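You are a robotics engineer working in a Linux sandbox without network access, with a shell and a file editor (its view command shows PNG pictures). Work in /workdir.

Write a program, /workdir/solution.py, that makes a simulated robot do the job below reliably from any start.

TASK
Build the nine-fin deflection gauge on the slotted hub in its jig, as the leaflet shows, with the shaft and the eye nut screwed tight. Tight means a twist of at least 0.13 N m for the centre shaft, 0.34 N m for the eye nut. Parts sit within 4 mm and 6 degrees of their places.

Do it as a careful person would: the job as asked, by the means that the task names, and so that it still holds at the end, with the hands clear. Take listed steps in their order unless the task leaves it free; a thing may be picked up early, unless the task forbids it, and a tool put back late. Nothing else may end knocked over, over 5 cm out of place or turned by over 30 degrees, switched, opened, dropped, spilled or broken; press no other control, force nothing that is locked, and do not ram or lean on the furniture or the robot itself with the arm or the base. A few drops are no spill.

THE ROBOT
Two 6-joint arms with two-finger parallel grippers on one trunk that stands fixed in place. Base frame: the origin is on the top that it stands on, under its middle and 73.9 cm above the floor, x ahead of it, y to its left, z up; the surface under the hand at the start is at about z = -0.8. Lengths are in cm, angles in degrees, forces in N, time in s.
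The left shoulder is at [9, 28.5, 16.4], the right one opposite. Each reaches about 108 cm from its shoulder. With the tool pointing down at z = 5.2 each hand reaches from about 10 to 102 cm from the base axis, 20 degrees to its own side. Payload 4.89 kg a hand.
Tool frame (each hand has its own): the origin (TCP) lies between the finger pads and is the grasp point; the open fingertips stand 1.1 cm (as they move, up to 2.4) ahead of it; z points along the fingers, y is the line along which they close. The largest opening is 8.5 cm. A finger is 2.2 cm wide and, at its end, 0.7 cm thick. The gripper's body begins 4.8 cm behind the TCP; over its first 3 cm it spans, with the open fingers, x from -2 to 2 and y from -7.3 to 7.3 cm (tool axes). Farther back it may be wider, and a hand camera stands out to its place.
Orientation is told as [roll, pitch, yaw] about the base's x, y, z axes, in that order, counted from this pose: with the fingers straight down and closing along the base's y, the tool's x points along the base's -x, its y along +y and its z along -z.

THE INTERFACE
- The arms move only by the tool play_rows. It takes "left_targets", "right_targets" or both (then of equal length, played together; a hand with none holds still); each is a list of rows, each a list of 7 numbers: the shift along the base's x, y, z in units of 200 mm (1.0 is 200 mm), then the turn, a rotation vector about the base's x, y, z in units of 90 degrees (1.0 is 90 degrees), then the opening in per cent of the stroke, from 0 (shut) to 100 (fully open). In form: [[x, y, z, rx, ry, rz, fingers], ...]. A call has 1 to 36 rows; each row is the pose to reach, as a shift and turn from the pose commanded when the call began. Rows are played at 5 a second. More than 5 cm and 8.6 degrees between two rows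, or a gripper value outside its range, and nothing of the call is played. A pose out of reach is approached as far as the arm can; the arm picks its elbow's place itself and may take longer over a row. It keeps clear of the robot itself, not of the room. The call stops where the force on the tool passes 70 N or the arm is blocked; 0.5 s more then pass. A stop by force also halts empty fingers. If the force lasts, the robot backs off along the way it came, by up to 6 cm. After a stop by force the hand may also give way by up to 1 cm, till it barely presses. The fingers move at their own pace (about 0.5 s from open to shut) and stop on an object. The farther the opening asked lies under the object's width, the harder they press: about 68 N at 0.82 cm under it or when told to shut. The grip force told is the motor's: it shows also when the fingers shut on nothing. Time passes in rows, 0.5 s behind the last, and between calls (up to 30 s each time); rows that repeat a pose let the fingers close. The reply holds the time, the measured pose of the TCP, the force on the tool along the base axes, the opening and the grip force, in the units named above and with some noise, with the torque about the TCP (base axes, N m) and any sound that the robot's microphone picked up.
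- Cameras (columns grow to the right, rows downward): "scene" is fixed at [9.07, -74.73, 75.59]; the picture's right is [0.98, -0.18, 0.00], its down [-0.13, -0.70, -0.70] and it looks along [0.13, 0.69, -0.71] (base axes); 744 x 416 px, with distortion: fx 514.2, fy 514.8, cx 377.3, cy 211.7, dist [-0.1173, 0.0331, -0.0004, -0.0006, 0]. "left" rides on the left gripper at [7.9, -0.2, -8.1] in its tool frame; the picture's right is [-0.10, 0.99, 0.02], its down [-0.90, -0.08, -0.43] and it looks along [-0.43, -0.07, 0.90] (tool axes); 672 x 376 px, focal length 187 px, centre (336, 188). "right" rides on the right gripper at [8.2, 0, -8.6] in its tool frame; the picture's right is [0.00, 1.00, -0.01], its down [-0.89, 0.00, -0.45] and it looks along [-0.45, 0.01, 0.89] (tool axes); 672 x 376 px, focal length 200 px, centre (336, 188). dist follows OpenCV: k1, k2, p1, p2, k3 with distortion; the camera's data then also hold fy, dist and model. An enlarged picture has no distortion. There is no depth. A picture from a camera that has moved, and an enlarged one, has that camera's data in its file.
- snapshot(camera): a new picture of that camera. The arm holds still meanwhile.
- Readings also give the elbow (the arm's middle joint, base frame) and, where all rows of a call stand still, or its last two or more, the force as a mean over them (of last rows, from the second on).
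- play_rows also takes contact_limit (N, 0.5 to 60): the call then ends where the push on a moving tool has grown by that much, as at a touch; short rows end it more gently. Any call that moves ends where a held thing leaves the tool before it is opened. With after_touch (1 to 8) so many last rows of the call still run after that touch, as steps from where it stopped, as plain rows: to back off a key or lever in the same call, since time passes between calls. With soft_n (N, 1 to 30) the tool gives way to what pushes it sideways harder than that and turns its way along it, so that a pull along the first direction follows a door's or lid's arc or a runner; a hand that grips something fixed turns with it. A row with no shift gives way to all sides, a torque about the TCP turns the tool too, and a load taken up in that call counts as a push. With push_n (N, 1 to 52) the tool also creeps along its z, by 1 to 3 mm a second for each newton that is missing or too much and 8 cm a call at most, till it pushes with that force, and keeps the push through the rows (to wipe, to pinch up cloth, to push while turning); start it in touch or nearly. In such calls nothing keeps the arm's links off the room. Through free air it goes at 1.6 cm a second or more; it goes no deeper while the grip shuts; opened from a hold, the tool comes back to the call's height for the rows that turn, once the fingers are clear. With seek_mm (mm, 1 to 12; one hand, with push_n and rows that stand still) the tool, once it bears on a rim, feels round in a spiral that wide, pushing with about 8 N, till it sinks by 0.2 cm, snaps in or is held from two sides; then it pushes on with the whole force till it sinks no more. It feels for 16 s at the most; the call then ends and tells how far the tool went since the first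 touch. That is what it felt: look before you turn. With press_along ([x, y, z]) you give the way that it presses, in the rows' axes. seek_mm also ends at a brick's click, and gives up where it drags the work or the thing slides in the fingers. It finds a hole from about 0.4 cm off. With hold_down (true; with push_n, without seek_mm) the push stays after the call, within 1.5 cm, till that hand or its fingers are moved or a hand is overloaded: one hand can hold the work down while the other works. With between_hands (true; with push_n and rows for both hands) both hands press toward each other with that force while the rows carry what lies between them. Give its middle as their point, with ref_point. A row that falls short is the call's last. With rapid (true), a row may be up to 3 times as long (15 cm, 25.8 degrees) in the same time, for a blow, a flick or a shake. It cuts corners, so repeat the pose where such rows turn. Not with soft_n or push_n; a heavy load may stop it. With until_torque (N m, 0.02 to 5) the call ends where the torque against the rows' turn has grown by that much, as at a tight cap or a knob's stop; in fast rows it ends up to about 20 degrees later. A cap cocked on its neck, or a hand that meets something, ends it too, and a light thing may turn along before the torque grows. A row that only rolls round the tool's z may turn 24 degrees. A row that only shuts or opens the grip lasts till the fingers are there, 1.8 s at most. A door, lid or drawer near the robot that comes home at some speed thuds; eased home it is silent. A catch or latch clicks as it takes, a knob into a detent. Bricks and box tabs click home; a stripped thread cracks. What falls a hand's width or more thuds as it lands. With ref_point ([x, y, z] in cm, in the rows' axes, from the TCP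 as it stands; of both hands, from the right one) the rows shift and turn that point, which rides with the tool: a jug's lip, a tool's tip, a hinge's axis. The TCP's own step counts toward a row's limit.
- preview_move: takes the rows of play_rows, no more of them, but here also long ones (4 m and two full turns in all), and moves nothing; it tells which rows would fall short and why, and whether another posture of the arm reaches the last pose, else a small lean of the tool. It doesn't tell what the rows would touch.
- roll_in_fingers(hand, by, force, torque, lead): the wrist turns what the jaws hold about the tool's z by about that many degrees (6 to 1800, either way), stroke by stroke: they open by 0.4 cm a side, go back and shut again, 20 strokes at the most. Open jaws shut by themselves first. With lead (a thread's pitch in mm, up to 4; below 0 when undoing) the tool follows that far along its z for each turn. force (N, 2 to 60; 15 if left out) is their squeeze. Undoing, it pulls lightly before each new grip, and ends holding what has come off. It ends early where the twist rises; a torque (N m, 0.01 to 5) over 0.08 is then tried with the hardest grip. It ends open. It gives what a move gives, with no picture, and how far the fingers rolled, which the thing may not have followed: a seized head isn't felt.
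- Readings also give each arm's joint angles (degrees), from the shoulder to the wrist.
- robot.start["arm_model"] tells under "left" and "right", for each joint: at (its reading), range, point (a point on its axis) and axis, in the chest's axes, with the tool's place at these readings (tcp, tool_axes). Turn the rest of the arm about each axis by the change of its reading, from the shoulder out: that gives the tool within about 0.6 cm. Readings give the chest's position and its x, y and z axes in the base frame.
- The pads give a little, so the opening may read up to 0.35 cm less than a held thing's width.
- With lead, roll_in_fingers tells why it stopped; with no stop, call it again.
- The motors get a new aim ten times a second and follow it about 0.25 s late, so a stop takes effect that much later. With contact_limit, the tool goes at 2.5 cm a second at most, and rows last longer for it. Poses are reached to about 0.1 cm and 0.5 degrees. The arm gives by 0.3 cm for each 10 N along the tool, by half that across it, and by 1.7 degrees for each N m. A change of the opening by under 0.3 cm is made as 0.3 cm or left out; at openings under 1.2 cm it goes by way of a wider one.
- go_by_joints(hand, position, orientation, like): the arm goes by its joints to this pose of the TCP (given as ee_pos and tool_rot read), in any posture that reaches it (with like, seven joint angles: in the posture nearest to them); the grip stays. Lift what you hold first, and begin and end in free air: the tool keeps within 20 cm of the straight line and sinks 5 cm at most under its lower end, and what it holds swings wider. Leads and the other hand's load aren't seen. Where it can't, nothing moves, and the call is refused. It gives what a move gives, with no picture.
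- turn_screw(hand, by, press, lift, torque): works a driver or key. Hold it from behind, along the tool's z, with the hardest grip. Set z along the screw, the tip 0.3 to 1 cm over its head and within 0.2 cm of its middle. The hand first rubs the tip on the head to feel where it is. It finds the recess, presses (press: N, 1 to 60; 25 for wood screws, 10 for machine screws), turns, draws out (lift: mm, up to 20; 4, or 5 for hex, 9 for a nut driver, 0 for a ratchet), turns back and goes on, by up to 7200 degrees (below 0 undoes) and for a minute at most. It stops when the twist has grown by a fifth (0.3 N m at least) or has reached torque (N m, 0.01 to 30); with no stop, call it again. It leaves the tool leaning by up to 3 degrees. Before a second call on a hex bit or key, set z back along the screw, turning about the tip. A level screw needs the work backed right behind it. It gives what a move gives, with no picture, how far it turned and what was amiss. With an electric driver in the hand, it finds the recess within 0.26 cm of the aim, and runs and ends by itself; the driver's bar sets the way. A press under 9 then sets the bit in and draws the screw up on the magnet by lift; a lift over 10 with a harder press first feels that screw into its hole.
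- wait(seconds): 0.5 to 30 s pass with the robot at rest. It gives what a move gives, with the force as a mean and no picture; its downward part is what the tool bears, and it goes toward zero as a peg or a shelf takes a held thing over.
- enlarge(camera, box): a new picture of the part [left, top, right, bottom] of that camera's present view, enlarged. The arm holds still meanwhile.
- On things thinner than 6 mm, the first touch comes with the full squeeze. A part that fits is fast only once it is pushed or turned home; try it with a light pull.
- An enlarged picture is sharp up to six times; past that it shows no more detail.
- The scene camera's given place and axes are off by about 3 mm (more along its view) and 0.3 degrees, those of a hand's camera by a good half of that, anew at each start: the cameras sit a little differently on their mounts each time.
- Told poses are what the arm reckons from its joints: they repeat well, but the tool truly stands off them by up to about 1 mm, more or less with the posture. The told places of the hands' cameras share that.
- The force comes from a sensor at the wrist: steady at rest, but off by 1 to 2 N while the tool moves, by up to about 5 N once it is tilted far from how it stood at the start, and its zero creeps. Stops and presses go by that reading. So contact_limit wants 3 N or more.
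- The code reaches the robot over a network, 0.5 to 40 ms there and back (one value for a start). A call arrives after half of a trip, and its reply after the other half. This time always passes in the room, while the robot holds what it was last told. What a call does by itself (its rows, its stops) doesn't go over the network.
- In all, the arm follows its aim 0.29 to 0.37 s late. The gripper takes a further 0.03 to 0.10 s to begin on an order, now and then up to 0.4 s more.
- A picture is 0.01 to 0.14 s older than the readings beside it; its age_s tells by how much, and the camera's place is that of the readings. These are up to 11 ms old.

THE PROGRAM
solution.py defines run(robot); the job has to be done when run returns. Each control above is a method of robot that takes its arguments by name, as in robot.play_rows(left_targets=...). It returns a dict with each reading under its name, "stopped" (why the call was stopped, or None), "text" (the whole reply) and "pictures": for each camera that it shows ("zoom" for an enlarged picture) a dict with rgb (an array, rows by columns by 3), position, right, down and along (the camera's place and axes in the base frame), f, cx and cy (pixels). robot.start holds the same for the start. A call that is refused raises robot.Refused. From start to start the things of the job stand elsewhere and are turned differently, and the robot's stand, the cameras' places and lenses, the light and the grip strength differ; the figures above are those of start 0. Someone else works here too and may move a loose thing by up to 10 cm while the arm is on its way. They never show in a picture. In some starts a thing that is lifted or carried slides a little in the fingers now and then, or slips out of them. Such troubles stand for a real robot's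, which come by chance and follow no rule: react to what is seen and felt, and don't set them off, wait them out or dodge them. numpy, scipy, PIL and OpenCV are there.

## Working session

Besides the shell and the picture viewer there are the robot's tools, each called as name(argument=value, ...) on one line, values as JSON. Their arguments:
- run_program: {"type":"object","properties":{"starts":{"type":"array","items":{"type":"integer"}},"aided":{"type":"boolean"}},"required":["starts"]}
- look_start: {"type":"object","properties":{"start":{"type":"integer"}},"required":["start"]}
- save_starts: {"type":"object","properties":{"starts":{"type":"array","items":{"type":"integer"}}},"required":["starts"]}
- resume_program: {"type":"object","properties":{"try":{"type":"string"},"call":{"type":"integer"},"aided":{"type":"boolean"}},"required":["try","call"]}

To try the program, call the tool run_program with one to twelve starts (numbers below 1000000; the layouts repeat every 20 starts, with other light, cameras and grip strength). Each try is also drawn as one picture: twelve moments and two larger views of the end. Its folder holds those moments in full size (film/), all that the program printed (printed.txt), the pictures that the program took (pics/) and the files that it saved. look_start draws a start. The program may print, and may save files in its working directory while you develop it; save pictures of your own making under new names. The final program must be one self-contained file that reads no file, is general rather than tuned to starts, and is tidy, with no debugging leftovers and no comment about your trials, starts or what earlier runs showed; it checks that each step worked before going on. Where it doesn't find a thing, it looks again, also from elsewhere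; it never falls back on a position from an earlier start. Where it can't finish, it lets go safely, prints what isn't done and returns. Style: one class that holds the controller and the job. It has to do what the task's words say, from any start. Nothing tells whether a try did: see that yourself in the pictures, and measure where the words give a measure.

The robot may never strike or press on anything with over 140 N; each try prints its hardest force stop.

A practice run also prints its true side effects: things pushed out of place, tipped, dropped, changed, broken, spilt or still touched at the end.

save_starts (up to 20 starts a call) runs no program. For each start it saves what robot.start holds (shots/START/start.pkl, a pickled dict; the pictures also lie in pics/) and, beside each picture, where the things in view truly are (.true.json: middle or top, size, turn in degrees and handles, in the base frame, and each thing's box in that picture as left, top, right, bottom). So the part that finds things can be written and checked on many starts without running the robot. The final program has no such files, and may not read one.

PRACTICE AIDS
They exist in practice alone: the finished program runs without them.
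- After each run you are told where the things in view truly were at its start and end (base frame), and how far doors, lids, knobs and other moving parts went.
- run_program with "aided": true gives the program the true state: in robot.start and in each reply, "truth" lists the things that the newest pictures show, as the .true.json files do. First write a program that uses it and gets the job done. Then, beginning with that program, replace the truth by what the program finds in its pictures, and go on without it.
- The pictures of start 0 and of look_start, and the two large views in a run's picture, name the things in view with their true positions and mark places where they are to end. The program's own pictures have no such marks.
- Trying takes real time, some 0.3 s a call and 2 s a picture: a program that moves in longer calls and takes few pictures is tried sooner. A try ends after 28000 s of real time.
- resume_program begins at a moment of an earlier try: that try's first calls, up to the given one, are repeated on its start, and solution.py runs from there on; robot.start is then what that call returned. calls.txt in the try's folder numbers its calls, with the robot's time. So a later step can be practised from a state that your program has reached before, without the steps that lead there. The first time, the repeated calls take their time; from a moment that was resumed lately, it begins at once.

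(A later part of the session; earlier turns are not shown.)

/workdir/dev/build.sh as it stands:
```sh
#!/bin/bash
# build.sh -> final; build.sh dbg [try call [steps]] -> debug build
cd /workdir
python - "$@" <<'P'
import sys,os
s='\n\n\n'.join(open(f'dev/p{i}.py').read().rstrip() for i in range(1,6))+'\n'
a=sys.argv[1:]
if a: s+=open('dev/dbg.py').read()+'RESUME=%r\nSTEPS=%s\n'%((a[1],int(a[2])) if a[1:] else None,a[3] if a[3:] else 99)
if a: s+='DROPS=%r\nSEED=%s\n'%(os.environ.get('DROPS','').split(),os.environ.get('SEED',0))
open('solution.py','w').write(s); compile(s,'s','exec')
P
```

run_program(starts=[300,301,302,303,304,305,306,307,308,309], aided=false)

```text
start 300: the program ran to its end; ended at 1059 s after 527 calls; force stops 0; side effects: none; picture: runs/023_start300/film.png
truly, at the start (base frame, cm): gauge fin middle [28.7, -17.6, 6.9], turned 21.0 degrees; gauge fin middle [27.4, -14.0, 6.9], turned 21.0 degrees; gauge fin middle [26.0, -10.4, 6.9], turned 21.0 degrees; gauge fin middle [24.7, -6.8, 6.9], turned 21.0 degrees; gauge fin middle [23.3, -3.3, 6.9], turned 21.0 degrees; gauge fin middle [28.7, 4.7, 6.9], turned -153.0 degrees; gauge fin middle [30.4, 1.2, 6.9], turned -153.0 degrees; gauge fin middle [32.2, -2.2, 6.9], turned -153.0 degrees; gauge fin middle [33.9, -5.6, 6.9], turned -153.0 degrees; nose cap middle [8.5, 13.3, 1.2], turned 93.0 degrees; brass washer middle [43.6, 17.1, -0.5], turned 125.0 degrees; red collar middle [18.5, -30.0, -0.3], turned 41.0 degrees; centre shaft middle [25.2, 33.0, 8.5], turned 136.0 degrees; eye nut middle [12.5, -0.6, 0.2], turned 14.0 degrees; alcohol spray trigger middle [55.9, 31.4, 17.1], turned to -0.0 degrees (shut 0.0, open 20.0); leaflet middle [54.7, -13.3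, 11.6], turned -70.0 degrees
truly, at the end (base frame, cm): gauge fin middle [21.9, 17.9, 10.5], turned 149.0 degrees; gauge fin middle [21.3, 15.0, 10.5], turned -171.0 degrees; gauge fin middle [22.7, 12.5, 10.5], turned -132.0 degrees; gauge fin middle [25.4, 11.4, 10.5], turned -92.0 degrees; gauge fin middle [29.7, 14.9, 10.5], turned -12.0 degrees; gauge fin middle [27.1, 19.7, 10.5], turned 68.0 degrees; gauge fin middle [29.3, 17.7, 10.5], turned 28.0 degrees; gauge fin middle [24.2, 19.7, 10.5], turned 108.0 degrees; gauge fin middle [28.2, 12.3, 10.5], turned -52.0 degrees; nose cap middle [25.5, 15.7, 17.9], turned 122.0 degrees; brass washer middle [25.5, 15.7, 20.1], turned 113.0 degrees; red collar middle [25.5, 15.7, 20.8], turned 70.0 degrees; centre shaft middle [25.5, 15.7, 14.3], turned -91.0 degrees; eye nut middle [25.5, 15.7, 24.1], turned -65.0 degrees
truly, parts that move: alcohol spray trigger turns from 0 (shut) to 20 (open) degrees: -0 at the start, -0 to -0 on the way, -0 at the end
The gauge is built, with the shaft and the eye nut tight.

start 301: the program ran to its end; ended at 1871 s after 1334 calls; force stops 0; side effects: none; picture: runs/023_start301/film.png
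truly, at the start (base frame, cm): gauge fin middle [32.1, -16.8, 7.4], turned -155.0 degrees; gauge fin middle [33.7, -20.2, 7.4], turned -155.0 degrees; gauge fin middle [35.3, -23.7, 7.4], turned -155.0 degrees; gauge fin middle [37.0, -27.2, 7.4], turned -155.0 degrees; gauge fin middle [38.6, -30.7, 7.4], turned -155.0 degrees; gauge fin middle [45.0, -11.2, 7.4], turned -164.0 degrees; gauge fin middle [46.1, -14.9, 7.4], turned -164.0 degrees; gauge fin middle [47.1, -18.6, 7.4], turned -164.0 degrees; gauge fin middle [48.1, -22.3, 7.4], turned -164.0 degrees; nose cap middle [20.5, 16.4, 1.8], turned 119.0 degrees; brass washer middle [25.4, -9.6, 0.1], turned -143.0 degrees; red collar middle [18.4, -24.5, 0.3], turned 39.0 degrees; centre shaft middle [51.0, 31.5, 8.9], turned 86.0 degrees; eye nut middle [33.0, -40.0, 0.8], turned -31.0 degrees; parts board middle [52.5, 24.8, 1.1], turned -67.0 degrees; leaflet middle [66.3, -18.4, 12.1], turned -78.0 degrees
truly, at the end (base frame, cm): gauge fin middle [40.4, -0.8, 10.8], turned -10.0 degrees; gauge fin middle [40.2, -12.0, 0.4], turned -166.0 degrees; gauge fin middle [40.8, -16.7, 1.1], turned 21.0 degrees; gauge fin middle [33.6, -3.3, 10.8], turned -129.0 degrees; gauge fin middle [37.7, 3.8, 10.8], turned 71.0 degrees; gauge fin middle [39.0, -3.3, 10.8], turned -50.0 degrees; gauge fin middle [36.4, -4.3, 10.8], turned -89.0 degrees; gauge fin middle [36.6, -10.9, 1.0], turned 52.0 degrees; gauge fin middle [36.7, -16.6, 2.6], turned 14.0 degrees; nose cap middle [20.5, 16.4, 1.8], turned 119.0 degrees; brass washer middle [25.4, -9.6, 0.1], turned -143.0 degrees; red collar middle [18.4, -24.5, 0.3], turned 39.0 degrees; centre shaft middle [36.3, -0.1, 14.5], turned -115.0 degrees; eye nut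 middle [33.0, -40.0, 0.8], turned -31.0 degrees
fin: it isn't on its seat
fin: it isn't on its seat
fin: it isn't on its seat
fin: it isn't on its seat
fin: it isn't where it seemed to be
fin: neither hand can get at it
fin: neither hand can get at it
fin: neither hand can get at it
fin: it isn't where it seemed to be
fin: it isn't where it seemed to be
fin: it isn't where it seemed to be
fin: it isn't where it seemed to be
fin: it isn't where it seemed to be
fin: the arm didn't get there
fin: the arm didn't get there
Stopped: the fin failed 10 times. Not fitted: 4 fin, 1 nose cap, 1 brass washer, 1 red collar, 1 eye nut

start 302: the program ran to its end; ended at 1141 s after 552 calls; force stops 0; side effects: none; picture: runs/023_start302/film.png
truly, at the start (base frame, cm): gauge fin middle [38.4, 36.1, 7.2], turned -173.0 degrees; gauge fin middle [38.8, 32.1, 7.2], turned -173.0 degrees; gauge fin middle [39.3, 28.0, 7.2], turned -173.0 degrees; gauge fin middle [39.8, 23.9, 7.2], turned -173.0 degrees; gauge fin middle [40.3, 19.8, 7.2], turned -173.0 degrees; gauge fin middle [35.3, -8.1, 7.2], turned -132.0 degrees; gauge fin middle [38.4, -10.9, 7.2], turned -132.0 degrees; gauge fin middle [41.4, -13.7, 7.2], turned -132.0 degrees; gauge fin middle [44.4, -16.4, 7.2], turned -132.0 degrees; nose cap middle [13.8, 12.3, 1.2], turned 95.0 degrees; brass washer middle [6.6, -8.4, -0.5], turned -111.0 degrees; red collar middle [5.8, -18.2, -0.3], turned 170.0 degrees; centre shaft middle [25.6, -7.8, 8.8], turned -36.0 degrees; eye nut middle [33.2, -21.4, 0.2], turned -31.0 degrees; leaflet middle [66.0, -12.6, 13.5], turned -81.0 degrees; fin holder middle [40.8, -11.3, 0.5], turned -42.0 degrees
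truly, at the end (base frame, cm): gauge fin middle [25.1, 9.1, 10.8], turned -173.0 degrees; gauge fin middle [25.8, 12.2, 10.8], turned 147.0 degrees; gauge fin middle [28.2, 14.1, 10.8], turned 107.0 degrees; gauge fin middle [33.5, 11.8, 10.8], turned 27.0 degrees; gauge fin middle [31.3, 14.0, 10.8], turned 67.0 degrees; gauge fin middle [32.3, 6.1, 10.8], turned -53.0 degrees; gauge fin middle [34.0, 8.8, 10.8], turned -13.0 degrees; gauge fin middle [29.4, 5.3, 10.8], turned -93.0 degrees; gauge fin middle [26.4, 6.4, 10.8], turned -133.0 degrees; nose cap middle [29.6, 9.8, 18.4], turned 123.0 degrees; brass washer middle [29.6, 9.8, 20.7], turned -165.0 degrees; red collar middle [29.6, 9.8, 21.4], turned 157.0 degrees; centre shaft middle [29.6, 9.8, 14.7], turned 95.0 degrees; eye nut middle [29.6, 9.8, 24.9], turned -47.0 degrees
The gauge is built, with the shaft and the eye nut tight.

start 303: the program ran to its end; ended at 1519 s after 911 calls; force stops 0; side effects: none; picture: runs/023_start303/film.png
truly, at the start (base frame, cm): gauge fin middle [55.8, 32.0, 7.7], turned 137.0 degrees; gauge fin middle [52.8, 28.9, 7.7], turned 137.0 degrees; gauge fin middle [49.9, 25.7, 7.7], turned 137.0 degrees; gauge fin middle [47.0, 22.6, 7.7], turned 137.0 degrees; gauge fin middle [44.1, 19.4, 7.7], turned 137.0 degrees; gauge fin middle [49.3, -16.2, 7.7], turned -176.0 degrees; gauge fin middle [49.6, -20.4, 7.7], turned -176.0 degrees; gauge fin middle [50.0, -24.7, 7.7], turned -176.0 degrees; gauge fin middle [50.3, -29.0, 7.7], turned -176.0 degrees; nose cap middle [30.7, 23.0, 1.8], turned 46.0 degrees; brass washer middle [52.0, -40.6, 0.0], turned -122.0 degrees; red collar middle [22.3, -37.2, 0.2], turned 75.0 degrees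; centre shaft middle [35.0, -20.3, 9.4], turned -26.0 degrees; eye nut middle [33.1, -11.4, 0.8], turned 177.0 degrees; slotted hub middle [40.7, -2.9, 4.6], turned -86.0 degrees; fin holder middle [51.3, -22.5, 1.1], turned -86.0 degrees
truly, at the end (base frame, cm): gauge fin middle [36.0, -3.1, 11.4], turned -178.0 degrees; gauge fin middle [37.0, 0.0, 11.4], turned 141.0 degrees; gauge fin middle [39.8, 1.7, 11.4], turned 102.0 degrees; gauge fin middle [42.9, 1.2, 11.4], turned 62.0 degrees; gauge fin middle [43.2, -6.9, 11.4], turned -58.0 degrees; gauge fin middle [45.2, -4.4, 11.4], turned -18.0 degrees; gauge fin middle [40.0, -7.6, 11.4], turned -98.0 degrees; gauge fin middle [37.2, -6.1, 11.4], turned -138.0 degrees; nose cap middle [40.7, -2.9, 19.0], turned 28.0 degrees; brass washer middle [40.7, -2.9, 21.3], turned -60.0 degrees; red collar middle [40.7, -2.9, 22.0], turned 97.0 degrees; centre shaft middle [40.7, -2.9, 15.3], turned 6.0 degrees; eye nut middle [40.7, -2.9, 25.5], turned -145.0 degrees
brass washer: it isn't where it seemed to be
brass washer: it isn't where it seemed to be
brass washer: it isn't where it seemed to be
brass washer: it isn't where it seemed to be
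brass washer: it isn't where it seemed to be
brass washer: it isn't where it seemed to be
brass washer: it isn't where it seemed to be
The gauge is built, with the shaft and the eye nut tight.

start 304: the program ran to its end; ended at 1121 s after 532 calls; force stops 0; side effects: none; picture: runs/023_start304/film.png
truly, at the start (base frame, cm): gauge fin middle [52.6, 29.4, 8.2], turned 157.0 degrees; gauge fin middle [51.0, 25.5, 8.2], turned 157.0 degrees; gauge fin middle [49.3, 21.5, 8.2], turned 157.0 degrees; gauge fin middle [47.6, 17.6, 8.2], turned 157.0 degrees; gauge fin middle [46.0, 13.7, 8.2], turned 157.0 degrees; gauge fin middle [47.9, -21.3, 8.2], turned 178.0 degrees; gauge fin middle [47.7, -25.5, 8.2], turned 178.0 degrees; gauge fin middle [47.5, -29.8, 8.2], turned 178.0 degrees; gauge fin middle [47.4, -34.1, 8.2], turned 178.0 degrees; nose cap middle [15.8, 18.9, 2.0], turned 99.0 degrees; brass washer middle [54.5, -1.7, 0.1], turned 114.0 degrees; red collar middle [29.8, 11.7, 0.4], turned 91.0 degrees; centre shaft middle [26.6, -24.0, 9.9], turned -32.0 degrees; eye nut middle [39.0, -16.0, 0.9], turned -162.0 degrees; leaflet middle [69.4, -29.2, 13.9], turned -99.0 degrees; fin holder middle [50.6, 21.0, 1.3], turned -113.0 degrees
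truly, at the end (base frame, cm): gauge fin middle [35.0, -1.7, 12.0], turned 170.0 degrees; gauge fin middle [36.6, 1.0, 12.0], turned 130.0 degrees; gauge fin middle [39.6, 2.1, 12.0], turned 90.0 degrees; gauge fin middle [44.1, -1.7, 12.0], turned 10.0 degrees; gauge fin middle [42.6, 1.1, 12.0], turned 50.0 degrees; gauge fin middle [43.6, -4.9, 12.0], turned -30.0 degrees; gauge fin middle [41.1, -7.0, 12.0], turned -70.0 degrees; gauge fin middle [37.9, -6.9, 12.0], turned -110.0 degrees; gauge fin middle [35.4, -4.9, 12.0], turned -150.0 degrees; nose cap middle [39.5, -2.6, 20.0], turned 110.0 degrees; red collar middle [39.5, -2.6, 23.1], turned 60.0 degrees; centre shaft middle [39.5, -2.5, 16.1], turned 64.0 degrees; eye nut middle [39.5, -2.5, 26.8], turned -96.0 degrees
The gauge is built, with the shaft and the eye nut tight.

start 305: the program ran to its end; ended at 1175 s after 845 calls; force stops 0; side effects: gm fin1 was dropped, not set down; picture: runs/023_start305/film.png
truly, at the start (base frame, cm): gauge fin middle [37.5, -38.8, 7.2], turned -4.0 degrees; gauge fin middle [37.8, -35.0, 7.2], turned -4.0 degrees; gauge fin middle [38.0, -31.2, 7.2], turned -4.0 degrees; gauge fin middle [38.3, -27.4, 7.2], turned -4.0 degrees; gauge fin middle [38.6, -23.5, 7.2], turned -4.0 degrees; gauge fin middle [19.2, -33.2, 7.2], turned -153.0 degrees; gauge fin middle [21.0, -36.7, 7.2], turned -153.0 degrees; gauge fin middle [22.7, -40.1, 7.2], turned -153.0 degrees; gauge fin middle [24.4, -43.5, 7.2], turned -153.0 degrees; nose cap middle [18.9, 12.3, 1.7], turned 95.0 degrees; red collar middle [45.3, -39.5, 0.2], turned 48.0 degrees; centre shaft middle [47.9, 2.1, 8.8], turned -87.0 degrees; eye nut middle [13.2, -18.4, 0.7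], turned -83.0 degrees; bar code scanner middle [55.8, 18.1, 8.2], turned -79.0 degrees; alcohol spray trigger middle [28.1, -64.6, 16.2], turned to -0.0 degrees (shut 0.0, open 20.0); parts board middle [45.6, 7.6, 1.0], turned 112.0 degrees
truly, at the end (base frame, cm): gauge fin middle [32.5, -8.5, 10.7], turned -19.0 degrees; gauge fin middle [35.1, -10.8, 0.5], turned -50.0 degrees; gauge fin middle [27.7, -3.0, 10.7], turned 101.0 degrees; gauge fin middle [25.2, -4.5, 10.7], turned 141.0 degrees; gauge fin middle [30.7, -10.7, 10.7], turned -59.0 degrees; gauge fin middle [25.3, -9.9, 10.7], turned -139.0 degrees; gauge fin middle [24.2, -7.3, 10.7], turned -179.0 degrees; gauge fin middle [32.4, -5.6, 10.7], turned 21.0 degrees; gauge fin middle [27.9, -11.3, 10.7], turned -99.0 degrees; nose cap middle [18.9, 12.3, 1.7], turned 95.0 degrees; brass washer middle [4.0, -25.8, 0.0], turned 125.0 degrees; red collar middle [45.3, -39.5, 0.2], turned 48.0 degrees; centre shaft middle [28.5, -7.1, 14.3], turned -57.0 degrees; eye nut middle [13.2, -18.4, 0.7], turned -83.0 degrees
truly, parts that move: alcohol spray trigger turns from 0 (shut) to 20 (open) degrees: -0 at the start, -0 to -0 on the way, -0 at the end
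fin: it slipped out of the fingers
fin: neither hand can get at it
fin: neither hand can get at it
fin: neither hand can get at it
fin: neither hand can get at it
fin: neither hand can get at it
fin: neither hand can get at it
fin: neither hand can get at it
fin: neither hand can get at it
fin: neither hand can get at it
fin: neither hand can get at it
Stopped: the fin failed 10 times. Not fitted: 1 fin, 1 nose cap, 1 brass washer, 1 red collar, 1 eye nut

start 306: the program ran to its end; ended at 1036 s after 501 calls; force stops 0; side effects: none; picture: runs/023_start306/film.png
truly, at the start (base frame, cm): gauge fin middle [39.1, -13.4, 6.5], turned 175.0 degrees; gauge fin middle [38.8, -17.2, 6.5], turned 175.0 degrees; gauge fin middle [38.4, -21.0, 6.5], turned 175.0 degrees; gauge fin middle [38.1, -24.8, 6.5], turned 175.0 degrees; gauge fin middle [37.8, -28.5, 6.5], turned 175.0 degrees; gauge fin middle [55.2, 20.7, 6.5], turned 142.0 degrees; gauge fin middle [52.9, 17.7, 6.5], turned 142.0 degrees; gauge fin middle [50.5, 14.7, 6.5], turned 142.0 degrees; gauge fin middle [48.2, 11.7, 6.5], turned 142.0 degrees; nose cap middle [19.1, 26.1, 1.0], turned 29.0 degrees; brass washer middle [45.1, 4.0, -0.7], turned 52.0 degrees; red collar middle [18.0, -27.7, -0.5], turned 34.0 degrees; centre shaft middle [23.0, -5.2, 8.0], turned 53.0 degrees; eye nut middle [27.0, -26.4, 0.4], turned -2.0 degrees; leaflet middle [58.3, -25.4, 11.1], turned -99.0 degrees; fin holder middle [39.7, -21.1, 0.3], turned -95.0 degrees
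truly, at the end (base frame, cm): gauge fin middle [37.9, 3.2, 9.9], turned -32.0 degrees; gauge fin middle [35.6, 1.5, 9.9], turned -72.0 degrees; gauge fin middle [32.7, 1.5, 9.9], turned -112.0 degrees; gauge fin middle [30.1, 6.3, 9.9], turned 168.0 degrees; gauge fin middle [30.6, 3.4, 9.9], turned -152.0 degrees; gauge fin middle [31.7, 8.7, 9.9], turned 128.0 degrees; gauge fin middle [34.4, 9.7, 9.9], turned 88.0 degrees; gauge fin middle [38.5, 6.0, 9.9], turned 8.0 degrees; gauge fin middle [37.1, 8.5, 9.9], turned 49.0 degrees; nose cap middle [34.3, 5.4, 17.0], turned 37.0 degrees; brass washer middle [34.2, 5.4, 19.2], turned 101.0 degrees; red collar middle [34.2, 5.4, 19.8], turned 41.0 degrees; centre shaft middle [34.3, 5.4, 13.6], turned -104.0 degrees; eye nut middle [34.3, 5.4, 23.1], turned -53.0 degrees
truly, parts that move: alcohol spray trigger turns from 0 (shut) to 20 (open) degrees: -0 at the start, -0 to -0 on the way, -0 at the end
The gauge is built, with the shaft and the eye nut tight.

start 307: the program ran to its end; ended at 1089 s after 506 calls; force stops 0; side effects: none; picture: runs/023_start307/film.png
truly, at the start (base frame, cm): gauge fin middle [41.1, 25.2, 8.4], turned -173.0 degrees; gauge fin middle [41.6, 21.1, 8.4], turned -173.0 degrees; gauge fin middle [42.2, 17.0, 8.4], turned -173.0 degrees; gauge fin middle [42.7, 12.8, 8.4], turned -173.0 degrees; gauge fin middle [43.3, 8.7, 8.4], turned -173.0 degrees; gauge fin middle [38.3, -13.7, 8.4], turned -165.0 degrees; gauge fin middle [39.4, -17.7, 8.4], turned -165.0 degrees; gauge fin middle [40.4, -21.7, 8.4], turned -165.0 degrees; gauge fin middle [41.5, -25.7, 8.4], turned -165.0 degrees; nose cap middle [16.2, 20.6, 1.7], turned -81.0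 degrees; brass washer middle [18.4, -27.6, -0.3], turned -141.0 degrees; red collar middle [25.8, -41.3, -0.1], turned -11.0 degrees; centre shaft middle [26.2, -17.7, 10.3], turned -71.0 degrees; eye nut middle [31.8, -40.0, 0.4], turned 72.0 degrees; leaflet middle [63.9, -25.2, 12.8], turned -83.0 degrees; fin holder middle [43.6, 17.1, 0.9], turned -83.0 degrees
truly, at the end (base frame, cm): gauge fin middle [25.8, -5.4, 12.6], turned -167.0 degrees; gauge fin middle [26.1, -2.3, 12.6], turned 152.0 degrees; gauge fin middle [28.4, -0.2, 12.6], turned 112.0 degrees; gauge fin middle [31.6, -0.1, 12.6], turned 72.0 degrees; gauge fin middle [34.1, -2.0, 12.6], turned 32.0 degrees; gauge fin middle [33.2, -7.8, 12.6], turned -48.0 degrees; gauge fin middle [30.4, -9.1, 12.6], turned -87.0 degrees; gauge fin middle [34.8, -5.1, 12.6], turned -8.0 degrees; gauge fin middle [27.4, -8.1, 12.6], turned -128.0 degrees; nose cap middle [30.3, -4.4, 21.2], turned -89.0 degrees; brass washer middle [30.2, -4.4, 23.8], turned -149.0 degrees; red collar middle [30.2, -4.5, 24.6], turned -18.0 degrees; centre shaft middle [30.2, -4.5, 17.0], turned 137.0 degrees; eye nut middle [30.2, -4.5, 28.5], turned 28.0 degrees
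The gauge is built, with the shaft and the eye nut tight.

start 308: the program ran to its end; ended at 1067 s after 516 calls; force stops 0; side effects: none; picture: runs/023_start308/film.png
truly, at the start (base frame, cm): gauge fin middle [50.5, -21.0, 7.0], turned 19.0 degrees; gauge fin middle [49.3, -17.4, 7.0], turned 19.0 degrees; gauge fin middle [48.0, -13.7, 7.0], turned 19.0 degrees; gauge fin middle [46.8, -10.0, 7.0], turned 19.0 degrees; gauge fin middle [45.5, -6.4, 7.0], turned 19.0 degrees; gauge fin middle [22.7, -8.0, 7.0], turned -158.0 degrees; gauge fin middle [24.1, -11.6, 7.0], turned -158.0 degrees; gauge fin middle [25.6, -15.2, 7.0], turned -158.0 degrees; gauge fin middle [27.1, -18.7, 7.0], turned -158.0 degrees; nose cap middle [48.4, 21.1, 1.3], turned -161.0 degrees; brass washer middle [34.8, -1.2, -0.5], turned 164.0 degrees; red collar middle [42.2, -23.2, -0.3], turned 176.0 degrees; centre shaft middle [21.3, 20.6, 8.7], turned -93.0 degrees; eye nut middle [43.3, 3.0, 0.2], turned 56.0 degrees; alcohol spray trigger middle [44.1, 42.8, 15.8], turned to -0.0 degrees (shut 0.0, open 20.0); leaflet middle [65.8, -13.2, 12.3], turned -75.0 degrees
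truly, at the end (base frame, cm): gauge fin middle [29.9, 6.0, 10.6], turned -129.0 degrees; gauge fin middle [33.8, 13.4, 10.6], turned 73.0 degrees; gauge fin middle [28.4, 8.4, 10.6], turned -168.0 degrees; gauge fin middle [30.9, 13.3, 10.6], turned 112.0 degrees; gauge fin middle [28.7, 11.3, 10.6], turned 152.0 degrees; gauge fin middle [35.4, 6.2, 10.6], turned -48.0 degrees; gauge fin middle [36.7, 8.8, 10.6], turned -8.0 degrees; gauge fin middle [32.8, 5.1, 10.6], turned -87.0 degrees; gauge fin middle [36.1, 11.6, 10.6], turned 32.0 degrees; nose cap middle [32.5, 9.3, 18.0], turned -171.0 degrees; brass washer middle [32.5, 9.3, 20.3], turned 154.0 degrees; red collar middle [32.5, 9.3, 21.0], turned -154.0 degrees; centre shaft middle [32.6, 9.3, 14.4], turned 144.0 degrees; eye nut middle [32.6, 9.3, 24.3], turned 96.0 degrees
truly, parts that move: alcohol spray trigger turns from 0 (shut) to 20 (open) degrees: -0 at the start, -0 to -0 on the way, -0 at the end
The gauge is built, with the shaft and the eye nut tight.

start 309: the program ran to its end; ended at 1111 s after 540 calls; force stops 0; side effects: none; picture: runs/023_start309/film.png
truly, at the start (base frame, cm): gauge fin middle [20.2, 31.3, 6.6], turned -137.0 degrees; gauge fin middle [22.8, 28.6, 6.6], turned -137.0 degrees; gauge fin middle [25.4, 25.8, 6.6], turned -137.0 degrees; gauge fin middle [28.0, 23.0, 6.6], turned -137.0 degrees; gauge fin middle [30.6, 20.2, 6.6], turned -137.0 degrees; gauge fin middle [33.3, -6.5, 6.6], turned 171.0 degrees; gauge fin middle [32.7, -10.3, 6.6], turned 171.0 degrees; gauge fin middle [32.1, -14.0, 6.6], turned 171.0 degrees; gauge fin middle [31.6, -17.8, 6.6], turned 171.0 degrees; brass washer middle [37.3, 7.8, -0.7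], turned 113.0 degrees; red collar middle [34.4, -25.9, -0.5], turned 30.0 degrees; centre shaft middle [7.1, -12.2, 8.2], turned 64.0 degrees; eye nut middle [37.9, -0.9, -0.1], turned 32.0 degrees; slotted hub middle [26.2, 6.6, 3.6], turned -78.0 degrees; fin holder middle [26.3, 26.7, 0.3], turned -47.0 degrees; oil can middle [40.8, 49.5, 7.8], turned 12.0 degrees
truly, at the end (base frame, cm): gauge fin middle [22.1, 6.0, 10.1], turned -170.0 degrees; gauge fin middle [22.6, 8.8, 10.1], turned 149.0 degrees; gauge fin middle [24.8, 10.5, 10.1], turned 109.0 degrees; gauge fin middle [29.8, 8.7, 10.1], turned 30.0 degrees; gauge fin middle [27.6, 10.5, 10.1], turned 70.0 degrees; gauge fin middle [28.8, 3.5, 10.1], turned -51.0 degrees; gauge fin middle [30.3, 5.9, 10.1], turned -10.0 degrees; gauge fin middle [26.2, 2.5, 10.1], turned -90.0 degrees; gauge fin middle [23.5, 3.5, 10.1], turned -130.0 degrees; nose cap middle [26.2, 6.7, 17.4], turned 145.0 degrees; brass washer middle [26.2, 6.7, 19.5], turned 142.0 degrees; red collar middle [26.2, 6.7, 20.2], turned 58.0 degrees; centre shaft middle [26.2, 6.6, 13.8], turned -134.0 degrees; eye nut middle [26.2, 6.6, 23.5], turned 20.0 degrees
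truly, parts that move: alcohol spray trigger turns from 0 (shut) to 20 (open) degrees: -0 at the start, -0 to -0 on the way, -0 at the end
The gauge is built, with the shaft and the eye nut tight.
```

View /workdir/runs/023_start301/film.png

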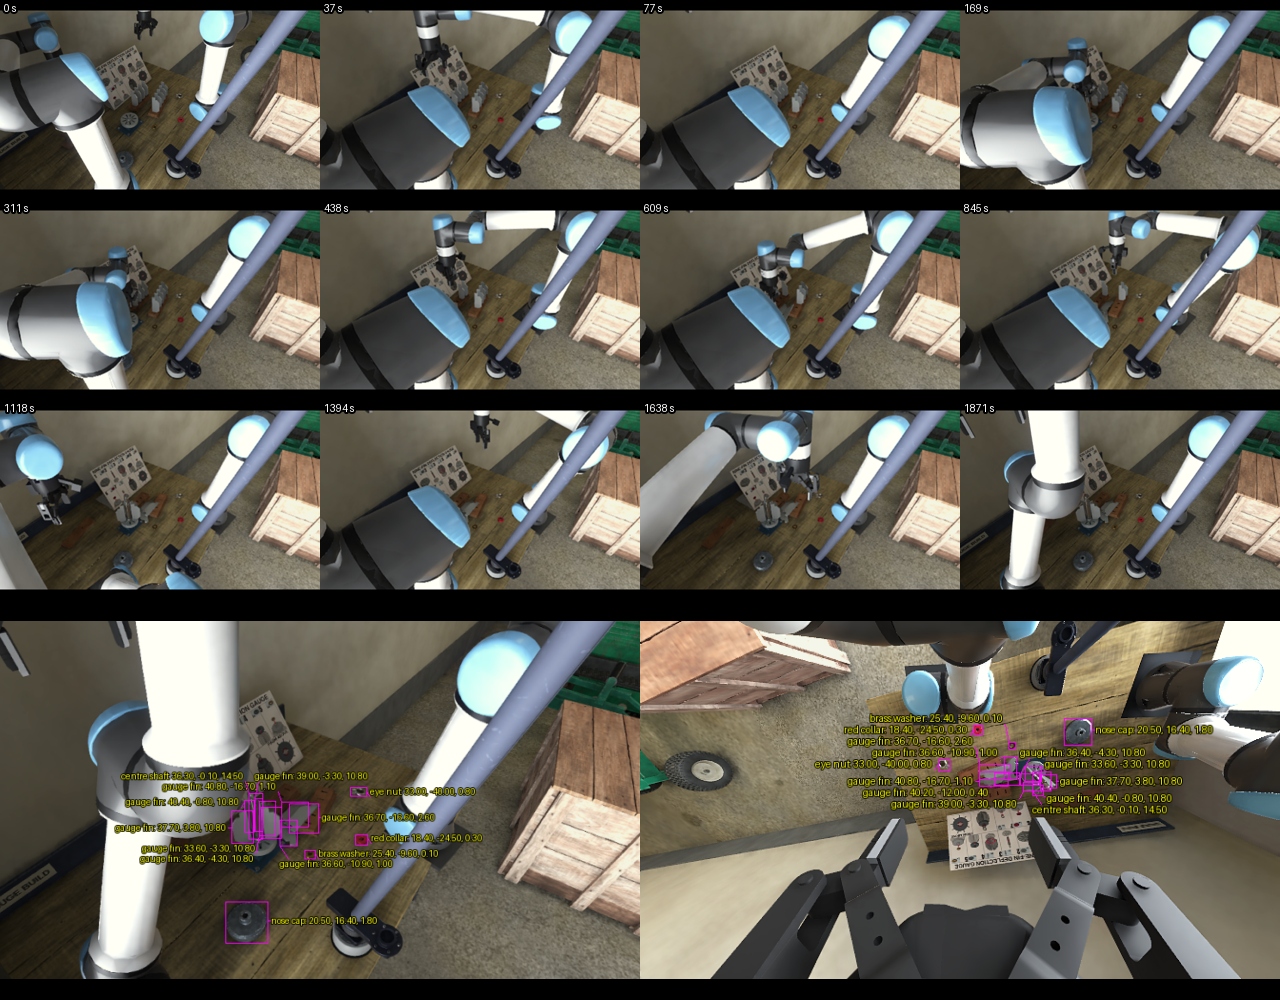

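```bash
cd /workdir && ls runs/023_start301 && sed -n 95,260p runs/023_start301/calls.txt | cut -c1-170
```

```text
calls.txt
film
film.png
pics
printed.txt
solution.py
95 106.2 s enlarge
96 108.2 s play_rows
97 108.2 s enlarge
98 141.5 s play_rows
99 141.5 s enlarge
100 146.7 s play_rows
101 146.7 s enlarge
102 147.8 s play_rows
103 151.7 s play_rows
104 152.7 s play_rows
105 154.1 s play_rows
106 158.0 s play_rows
107 158.0 s enlarge
108 159.1 s wait
109 160.0 s play_rows
110 163.5 s play_rows
111 164.5 s wait
112 165.3 s play_rows
113 166.2 s play_rows
114 167.2 s play_rows
115 168.2 s wait
116 169.4 s play_rows
117 170.5 s wait
118 171.3 s play_rows
119 172.1 s play_rows
120 172.9 s play_rows
121 174.5 s play_rows
122 175.5 s wait
123 176.3 s play_rows
124 177.2 s play_rows
125 178.2 s play_rows
126 179.2 s wait
127 180.4 s play_rows
128 181.4 s wait
129 182.3 s play_rows
130 183.1 s play_rows
131 183.9 s play_rows
132 185.4 s play_rows
133 186.5 s wait
134 187.3 s play_rows
135 188.1 s play_rows
136 189.2 s play_rows
137 190.2 s wait
138 191.4 s play_rows
139 192.4 s wait
140 193.2 s play_rows
141 194.1 s play_rows
142 194.9 s play_rows
143 197.1 s play_rows
144 198.1 s wait
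145 198.9 s play_rows
146 201.2 s play_rows
147 202.4 s play_rows
148 204.0 s play_rows
149 209.3 s play_rows
150 209.3 s enlarge
151 214.4 s play_rows
152 219.6 s play_rows
153 279.0 s roll_in_fingers
154 311.3 s roll_in_fingers
155 312.4 s play_rows
156 314.2 s play_rows
157 319.5 s play_rows
158 319.5 s enlarge
159 324.4 s play_rows
160 326.4 s play_rows
161 331.6 s play_rows
162 331.7 s enlarge
163 337.8 s play_rows
164 337.8 s enlarge
165 338.9 s play_rows
166 342.4 s play_rows
167 343.4 s play_rows
168 344.8 s play_rows
169 351.1 s play_rows
170 351.1 s enlarge
171 352.3 s wait
172 353.1 s play_rows
173 358.1 s play_rows
174 359.1 s wait
175 360.0 s play_rows
176 361.2 s play_rows
177 362.6 s play_rows
178 367.7 s play_rows
179 369.1 s play_rows
180 369.2 s enlarge
181 373.1 s play_rows
182 373.1 s enlarge
183 378.8 s play_rows
184 378.8 s enlarge
185 379.9 s play_rows
186 383.4 s play_rows
187 384.4 s play_rows
188 385.8 s play_rows
189 392.9 s play_rows
190 392.9 s enlarge
191 394.1 s wait
192 394.9 s play_rows
193 399.9 s play_rows
194 400.9 s wait
195 401.8 s play_rows
196 402.8 s play_rows
197 404.2 s play_rows
198 409.7 s play_rows
199 409.7 s enlarge
200 414.9 s play_rows
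201 416.5 s play_rows
202 416.5 s enlarge
203 422.4 s play_rows
204 422.5 s enlarge
205 423.6 s play_rows
206 427.1 s play_rows
207 428.1 s play_rows
208 429.5 s play_rows
209 434.9 s play_rows
210 435.9 s play_rows
211 437.7 s play_rows
212 443.0 s play_rows
213 444.2 s play_rows
214 444.2 s enlarge
215 447.2 s play_rows
216 447.2 s enlarge
217 452.6 s play_rows
218 452.6 s enlarge
219 454.5 s play_rows
220 456.6 s play_rows
221 456.6 s enlarge
222 459.5 s play_rows
223 459.5 s enlarge
224 464.8 s play_rows
225 464.8 s enlarge
226 468.5 s play_rows
227 468.5 s enlarge
228 485.6 s play_rows
229 485.6 s enlarge
230 490.9 s play_rows
231 492.7 s play_rows
232 492.7 s enlarge
233 493.8 s play_rows
234 497.2 s play_rows
235 498.3 s play_rows
236 499.7 s play_rows
237 504.8 s play_rows
238 504.8 s enlarge
239 506.0 s wait
240 506.8 s play_rows
241 509.5 s play_rows
242 510.5 s wait
243 511.3 s play_rows
244 512.1 s play_rows
245 513.2 s play_rows
246 514.2 s wait
247 515.4 s play_rows
248 516.4 s wait
249 517.3 s play_rows
250 518.8 s play_rows
251 519.8 s wait
252 520.6 s play_rows
253 522.1 s play_rows
254 523.5 s play_rows
255 528.6 s play_rows
256 529.8 s play_rows
257 529.8 s enlarge
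258 532.8 s play_rows
259 532.8 s enlarge
260 537.6 s play_rows
```

```bash
cd /workdir && cp solution.py tmp/solution_023.py && dev/build.sh dbg && tail -4 solution.py
```

```text
RESUME=None
STEPS=99
DROPS=[]
SEED=0
```

run_program(starts=[301,303,305], aided=true)

```text
start 301: the program ran to its end; ended at 1215 s after 667 calls; force stops 0; side effects: none; picture: runs/024_start301/film.png
truly, at the start (base frame, cm): gauge fin middle [32.1, -16.8, 7.4], turned -155.0 degrees; gauge fin middle [33.7, -20.2, 7.4], turned -155.0 degrees; gauge fin middle [35.3, -23.7, 7.4], turned -155.0 degrees; gauge fin middle [37.0, -27.2, 7.4], turned -155.0 degrees; gauge fin middle [38.6, -30.7, 7.4], turned -155.0 degrees; gauge fin middle [45.0, -11.2, 7.4], turned -164.0 degrees; gauge fin middle [46.1, -14.9, 7.4], turned -164.0 degrees; gauge fin middle [47.1, -18.6, 7.4], turned -164.0 degrees; gauge fin middle [48.1, -22.3, 7.4], turned -164.0 degrees; nose cap middle [20.5, 16.4, 1.8], turned 119.0 degrees; brass washer middle [25.4, -9.6, 0.1], turned -143.0 degrees; red collar middle [18.4, -24.5, 0.3], turned 39.0 degrees; centre shaft middle [51.0, 31.5, 8.9], turned 86.0 degrees; eye nut middle [33.0, -40.0, 0.8], turned -31.0 degrees; parts board middle [52.5, 24.8, 1.1], turned -67.0 degrees; leaflet middle [66.3, -18.4, 12.1], turned -78.0 degrees
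truly, at the end (base frame, cm): gauge fin middle [40.5, -0.9, 10.8], turned -11.0 degrees; gauge fin middle [33.6, -3.2, 10.8], turned -131.0 degrees; gauge fin middle [32.1, -0.8, 10.8], turned -171.0 degrees; gauge fin middle [32.7, 2.0, 10.8], turned 148.0 degrees; gauge fin middle [40.1, 2.0, 10.8], turned 29.0 degrees; gauge fin middle [39.0, -3.4, 10.8], turned -50.0 degrees; gauge fin middle [36.2, -4.3, 10.8], turned -91.0 degrees; gauge fin middle [37.9, 3.9, 10.8], turned 69.0 degrees; gauge fin middle [34.9, 3.9, 10.8], turned 109.0 degrees; nose cap middle [36.3, -0.1, 18.0], turned 108.0 degrees; brass washer middle [36.3, -0.1, 20.1], turned -154.0 degrees; red collar middle [36.3, -0.1, 20.8], turned 28.0 degrees; centre shaft middle [36.3, -0.1, 14.5], turned -116.0 degrees; eye nut middle [36.3, -0.1, 24.0], turned 112.0 degrees

start 303: the program ran to its end; ended at 1421 s after 786 calls; force stops 0; side effects: none; picture: runs/024_start303/film.png
truly, at the start (base frame, cm): gauge fin middle [55.8, 32.0, 7.7], turned 137.0 degrees; gauge fin middle [52.8, 28.9, 7.7], turned 137.0 degrees; gauge fin middle [49.9, 25.7, 7.7], turned 137.0 degrees; gauge fin middle [47.0, 22.6, 7.7], turned 137.0 degrees; gauge fin middle [44.1, 19.4, 7.7], turned 137.0 degrees; gauge fin middle [49.3, -16.2, 7.7], turned -176.0 degrees; gauge fin middle [49.6, -20.4, 7.7], turned -176.0 degrees; gauge fin middle [50.0, -24.7, 7.7], turned -176.0 degrees; gauge fin middle [50.3, -29.0, 7.7], turned -176.0 degrees; nose cap middle [30.7, 23.0, 1.8], turned 46.0 degrees; brass washer middle [52.0, -40.6, 0.0], turned -122.0 degrees; red collar middle [22.3, -37.2, 0.2], turned 75.0 degrees; centre shaft middle [35.0, -20.3, 9.4], turned -26.0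 degrees; eye nut middle [33.1, -11.4, 0.8], turned 177.0 degrees; slotted hub middle [40.7, -2.9, 4.6], turned -86.0 degrees; fin holder middle [51.3, -22.5, 1.1], turned -86.0 degrees
truly, at the end (base frame, cm): gauge fin middle [36.0, -3.1, 11.4], turned -178.0 degrees; gauge fin middle [36.9, 0.0, 11.4], turned 142.0 degrees; gauge fin middle [39.7, 1.7, 11.4], turned 102.0 degrees; gauge fin middle [43.0, 1.2, 11.4], turned 61.0 degrees; gauge fin middle [43.2, -6.9, 11.4], turned -58.0 degrees; gauge fin middle [45.2, -4.4, 11.4], turned -18.0 degrees; gauge fin middle [40.0, -7.6, 11.4], turned -98.0 degrees; gauge fin middle [37.2, -6.1, 11.4], turned -138.0 degrees; nose cap middle [40.7, -3.0, 19.0], turned 27.0 degrees; brass washer middle [40.6, -2.9, 21.3], turned -60.0 degrees; red collar middle [40.7, -2.9, 22.0], turned 97.0 degrees; centre shaft middle [40.7, -2.9, 15.3], turned 7.0 degrees; eye nut middle [40.7, -2.9, 25.5], turned -144.0 degrees

start 305: the program ran to its end; ended at 1069 s after 527 calls; force stops 0; side effects: none; picture: runs/024_start305/film.png
truly, at the start (base frame, cm): gauge fin middle [37.5, -38.8, 7.2], turned -4.0 degrees; gauge fin middle [37.8, -35.0, 7.2], turned -4.0 degrees; gauge fin middle [38.0, -31.2, 7.2], turned -4.0 degrees; gauge fin middle [38.3, -27.4, 7.2], turned -4.0 degrees; gauge fin middle [38.6, -23.5, 7.2], turned -4.0 degrees; gauge fin middle [19.2, -33.2, 7.2], turned -153.0 degrees; gauge fin middle [21.0, -36.7, 7.2], turned -153.0 degrees; gauge fin middle [22.7, -40.1, 7.2], turned -153.0 degrees; gauge fin middle [24.4, -43.5, 7.2], turned -153.0 degrees; nose cap middle [18.9, 12.3, 1.7], turned 95.0 degrees; red collar middle [45.3, -39.5, 0.2], turned 48.0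 degrees; centre shaft middle [47.9, 2.1, 8.8], turned -87.0 degrees; eye nut middle [13.2, -18.4, 0.7], turned -83.0 degrees; alcohol spray trigger middle [28.1, -64.6, 16.2], turned to -0.0 degrees (shut 0.0, open 20.0); parts board middle [45.6, 7.6, 1.0], turned 112.0 degrees; fin holder middle [23.0, -37.8, 1.0], turned -63.0 degrees
truly, at the end (base frame, cm): gauge fin middle [32.4, -8.6, 10.7], turned -20.0 degrees; gauge fin middle [24.3, -7.1, 10.7], turned -180.0 degrees; gauge fin middle [27.7, -3.0, 10.7], turned 100.0 degrees; gauge fin middle [25.3, -4.5, 10.7], turned 140.0 degrees; gauge fin middle [30.6, -10.7, 10.7], turned -60.0 degrees; gauge fin middle [25.3, -9.9, 10.7], turned -140.0 degrees; gauge fin middle [27.8, -11.3, 10.7], turned -100.0 degrees; gauge fin middle [32.4, -5.7, 10.7], turned 20.0 degrees; gauge fin middle [30.6, -3.5, 10.7], turned 60.0 degrees; nose cap middle [28.5, -7.1, 17.8], turned 73.0 degrees; brass washer middle [28.5, -7.1, 19.9], turned -177.0 degrees; red collar middle [28.5, -7.1, 20.6], turned 105.0 degrees; centre shaft middle [28.5, -7.1, 14.3], turned -60.0 degrees; eye nut middle [28.5, -7.1, 23.8], turned -118.0 degrees
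truly, parts that move: alcohol spray trigger turns from 0 (shut) to 20 (open) degrees: -0 at the start, -0 to -0 on the way, -0 at the end
```

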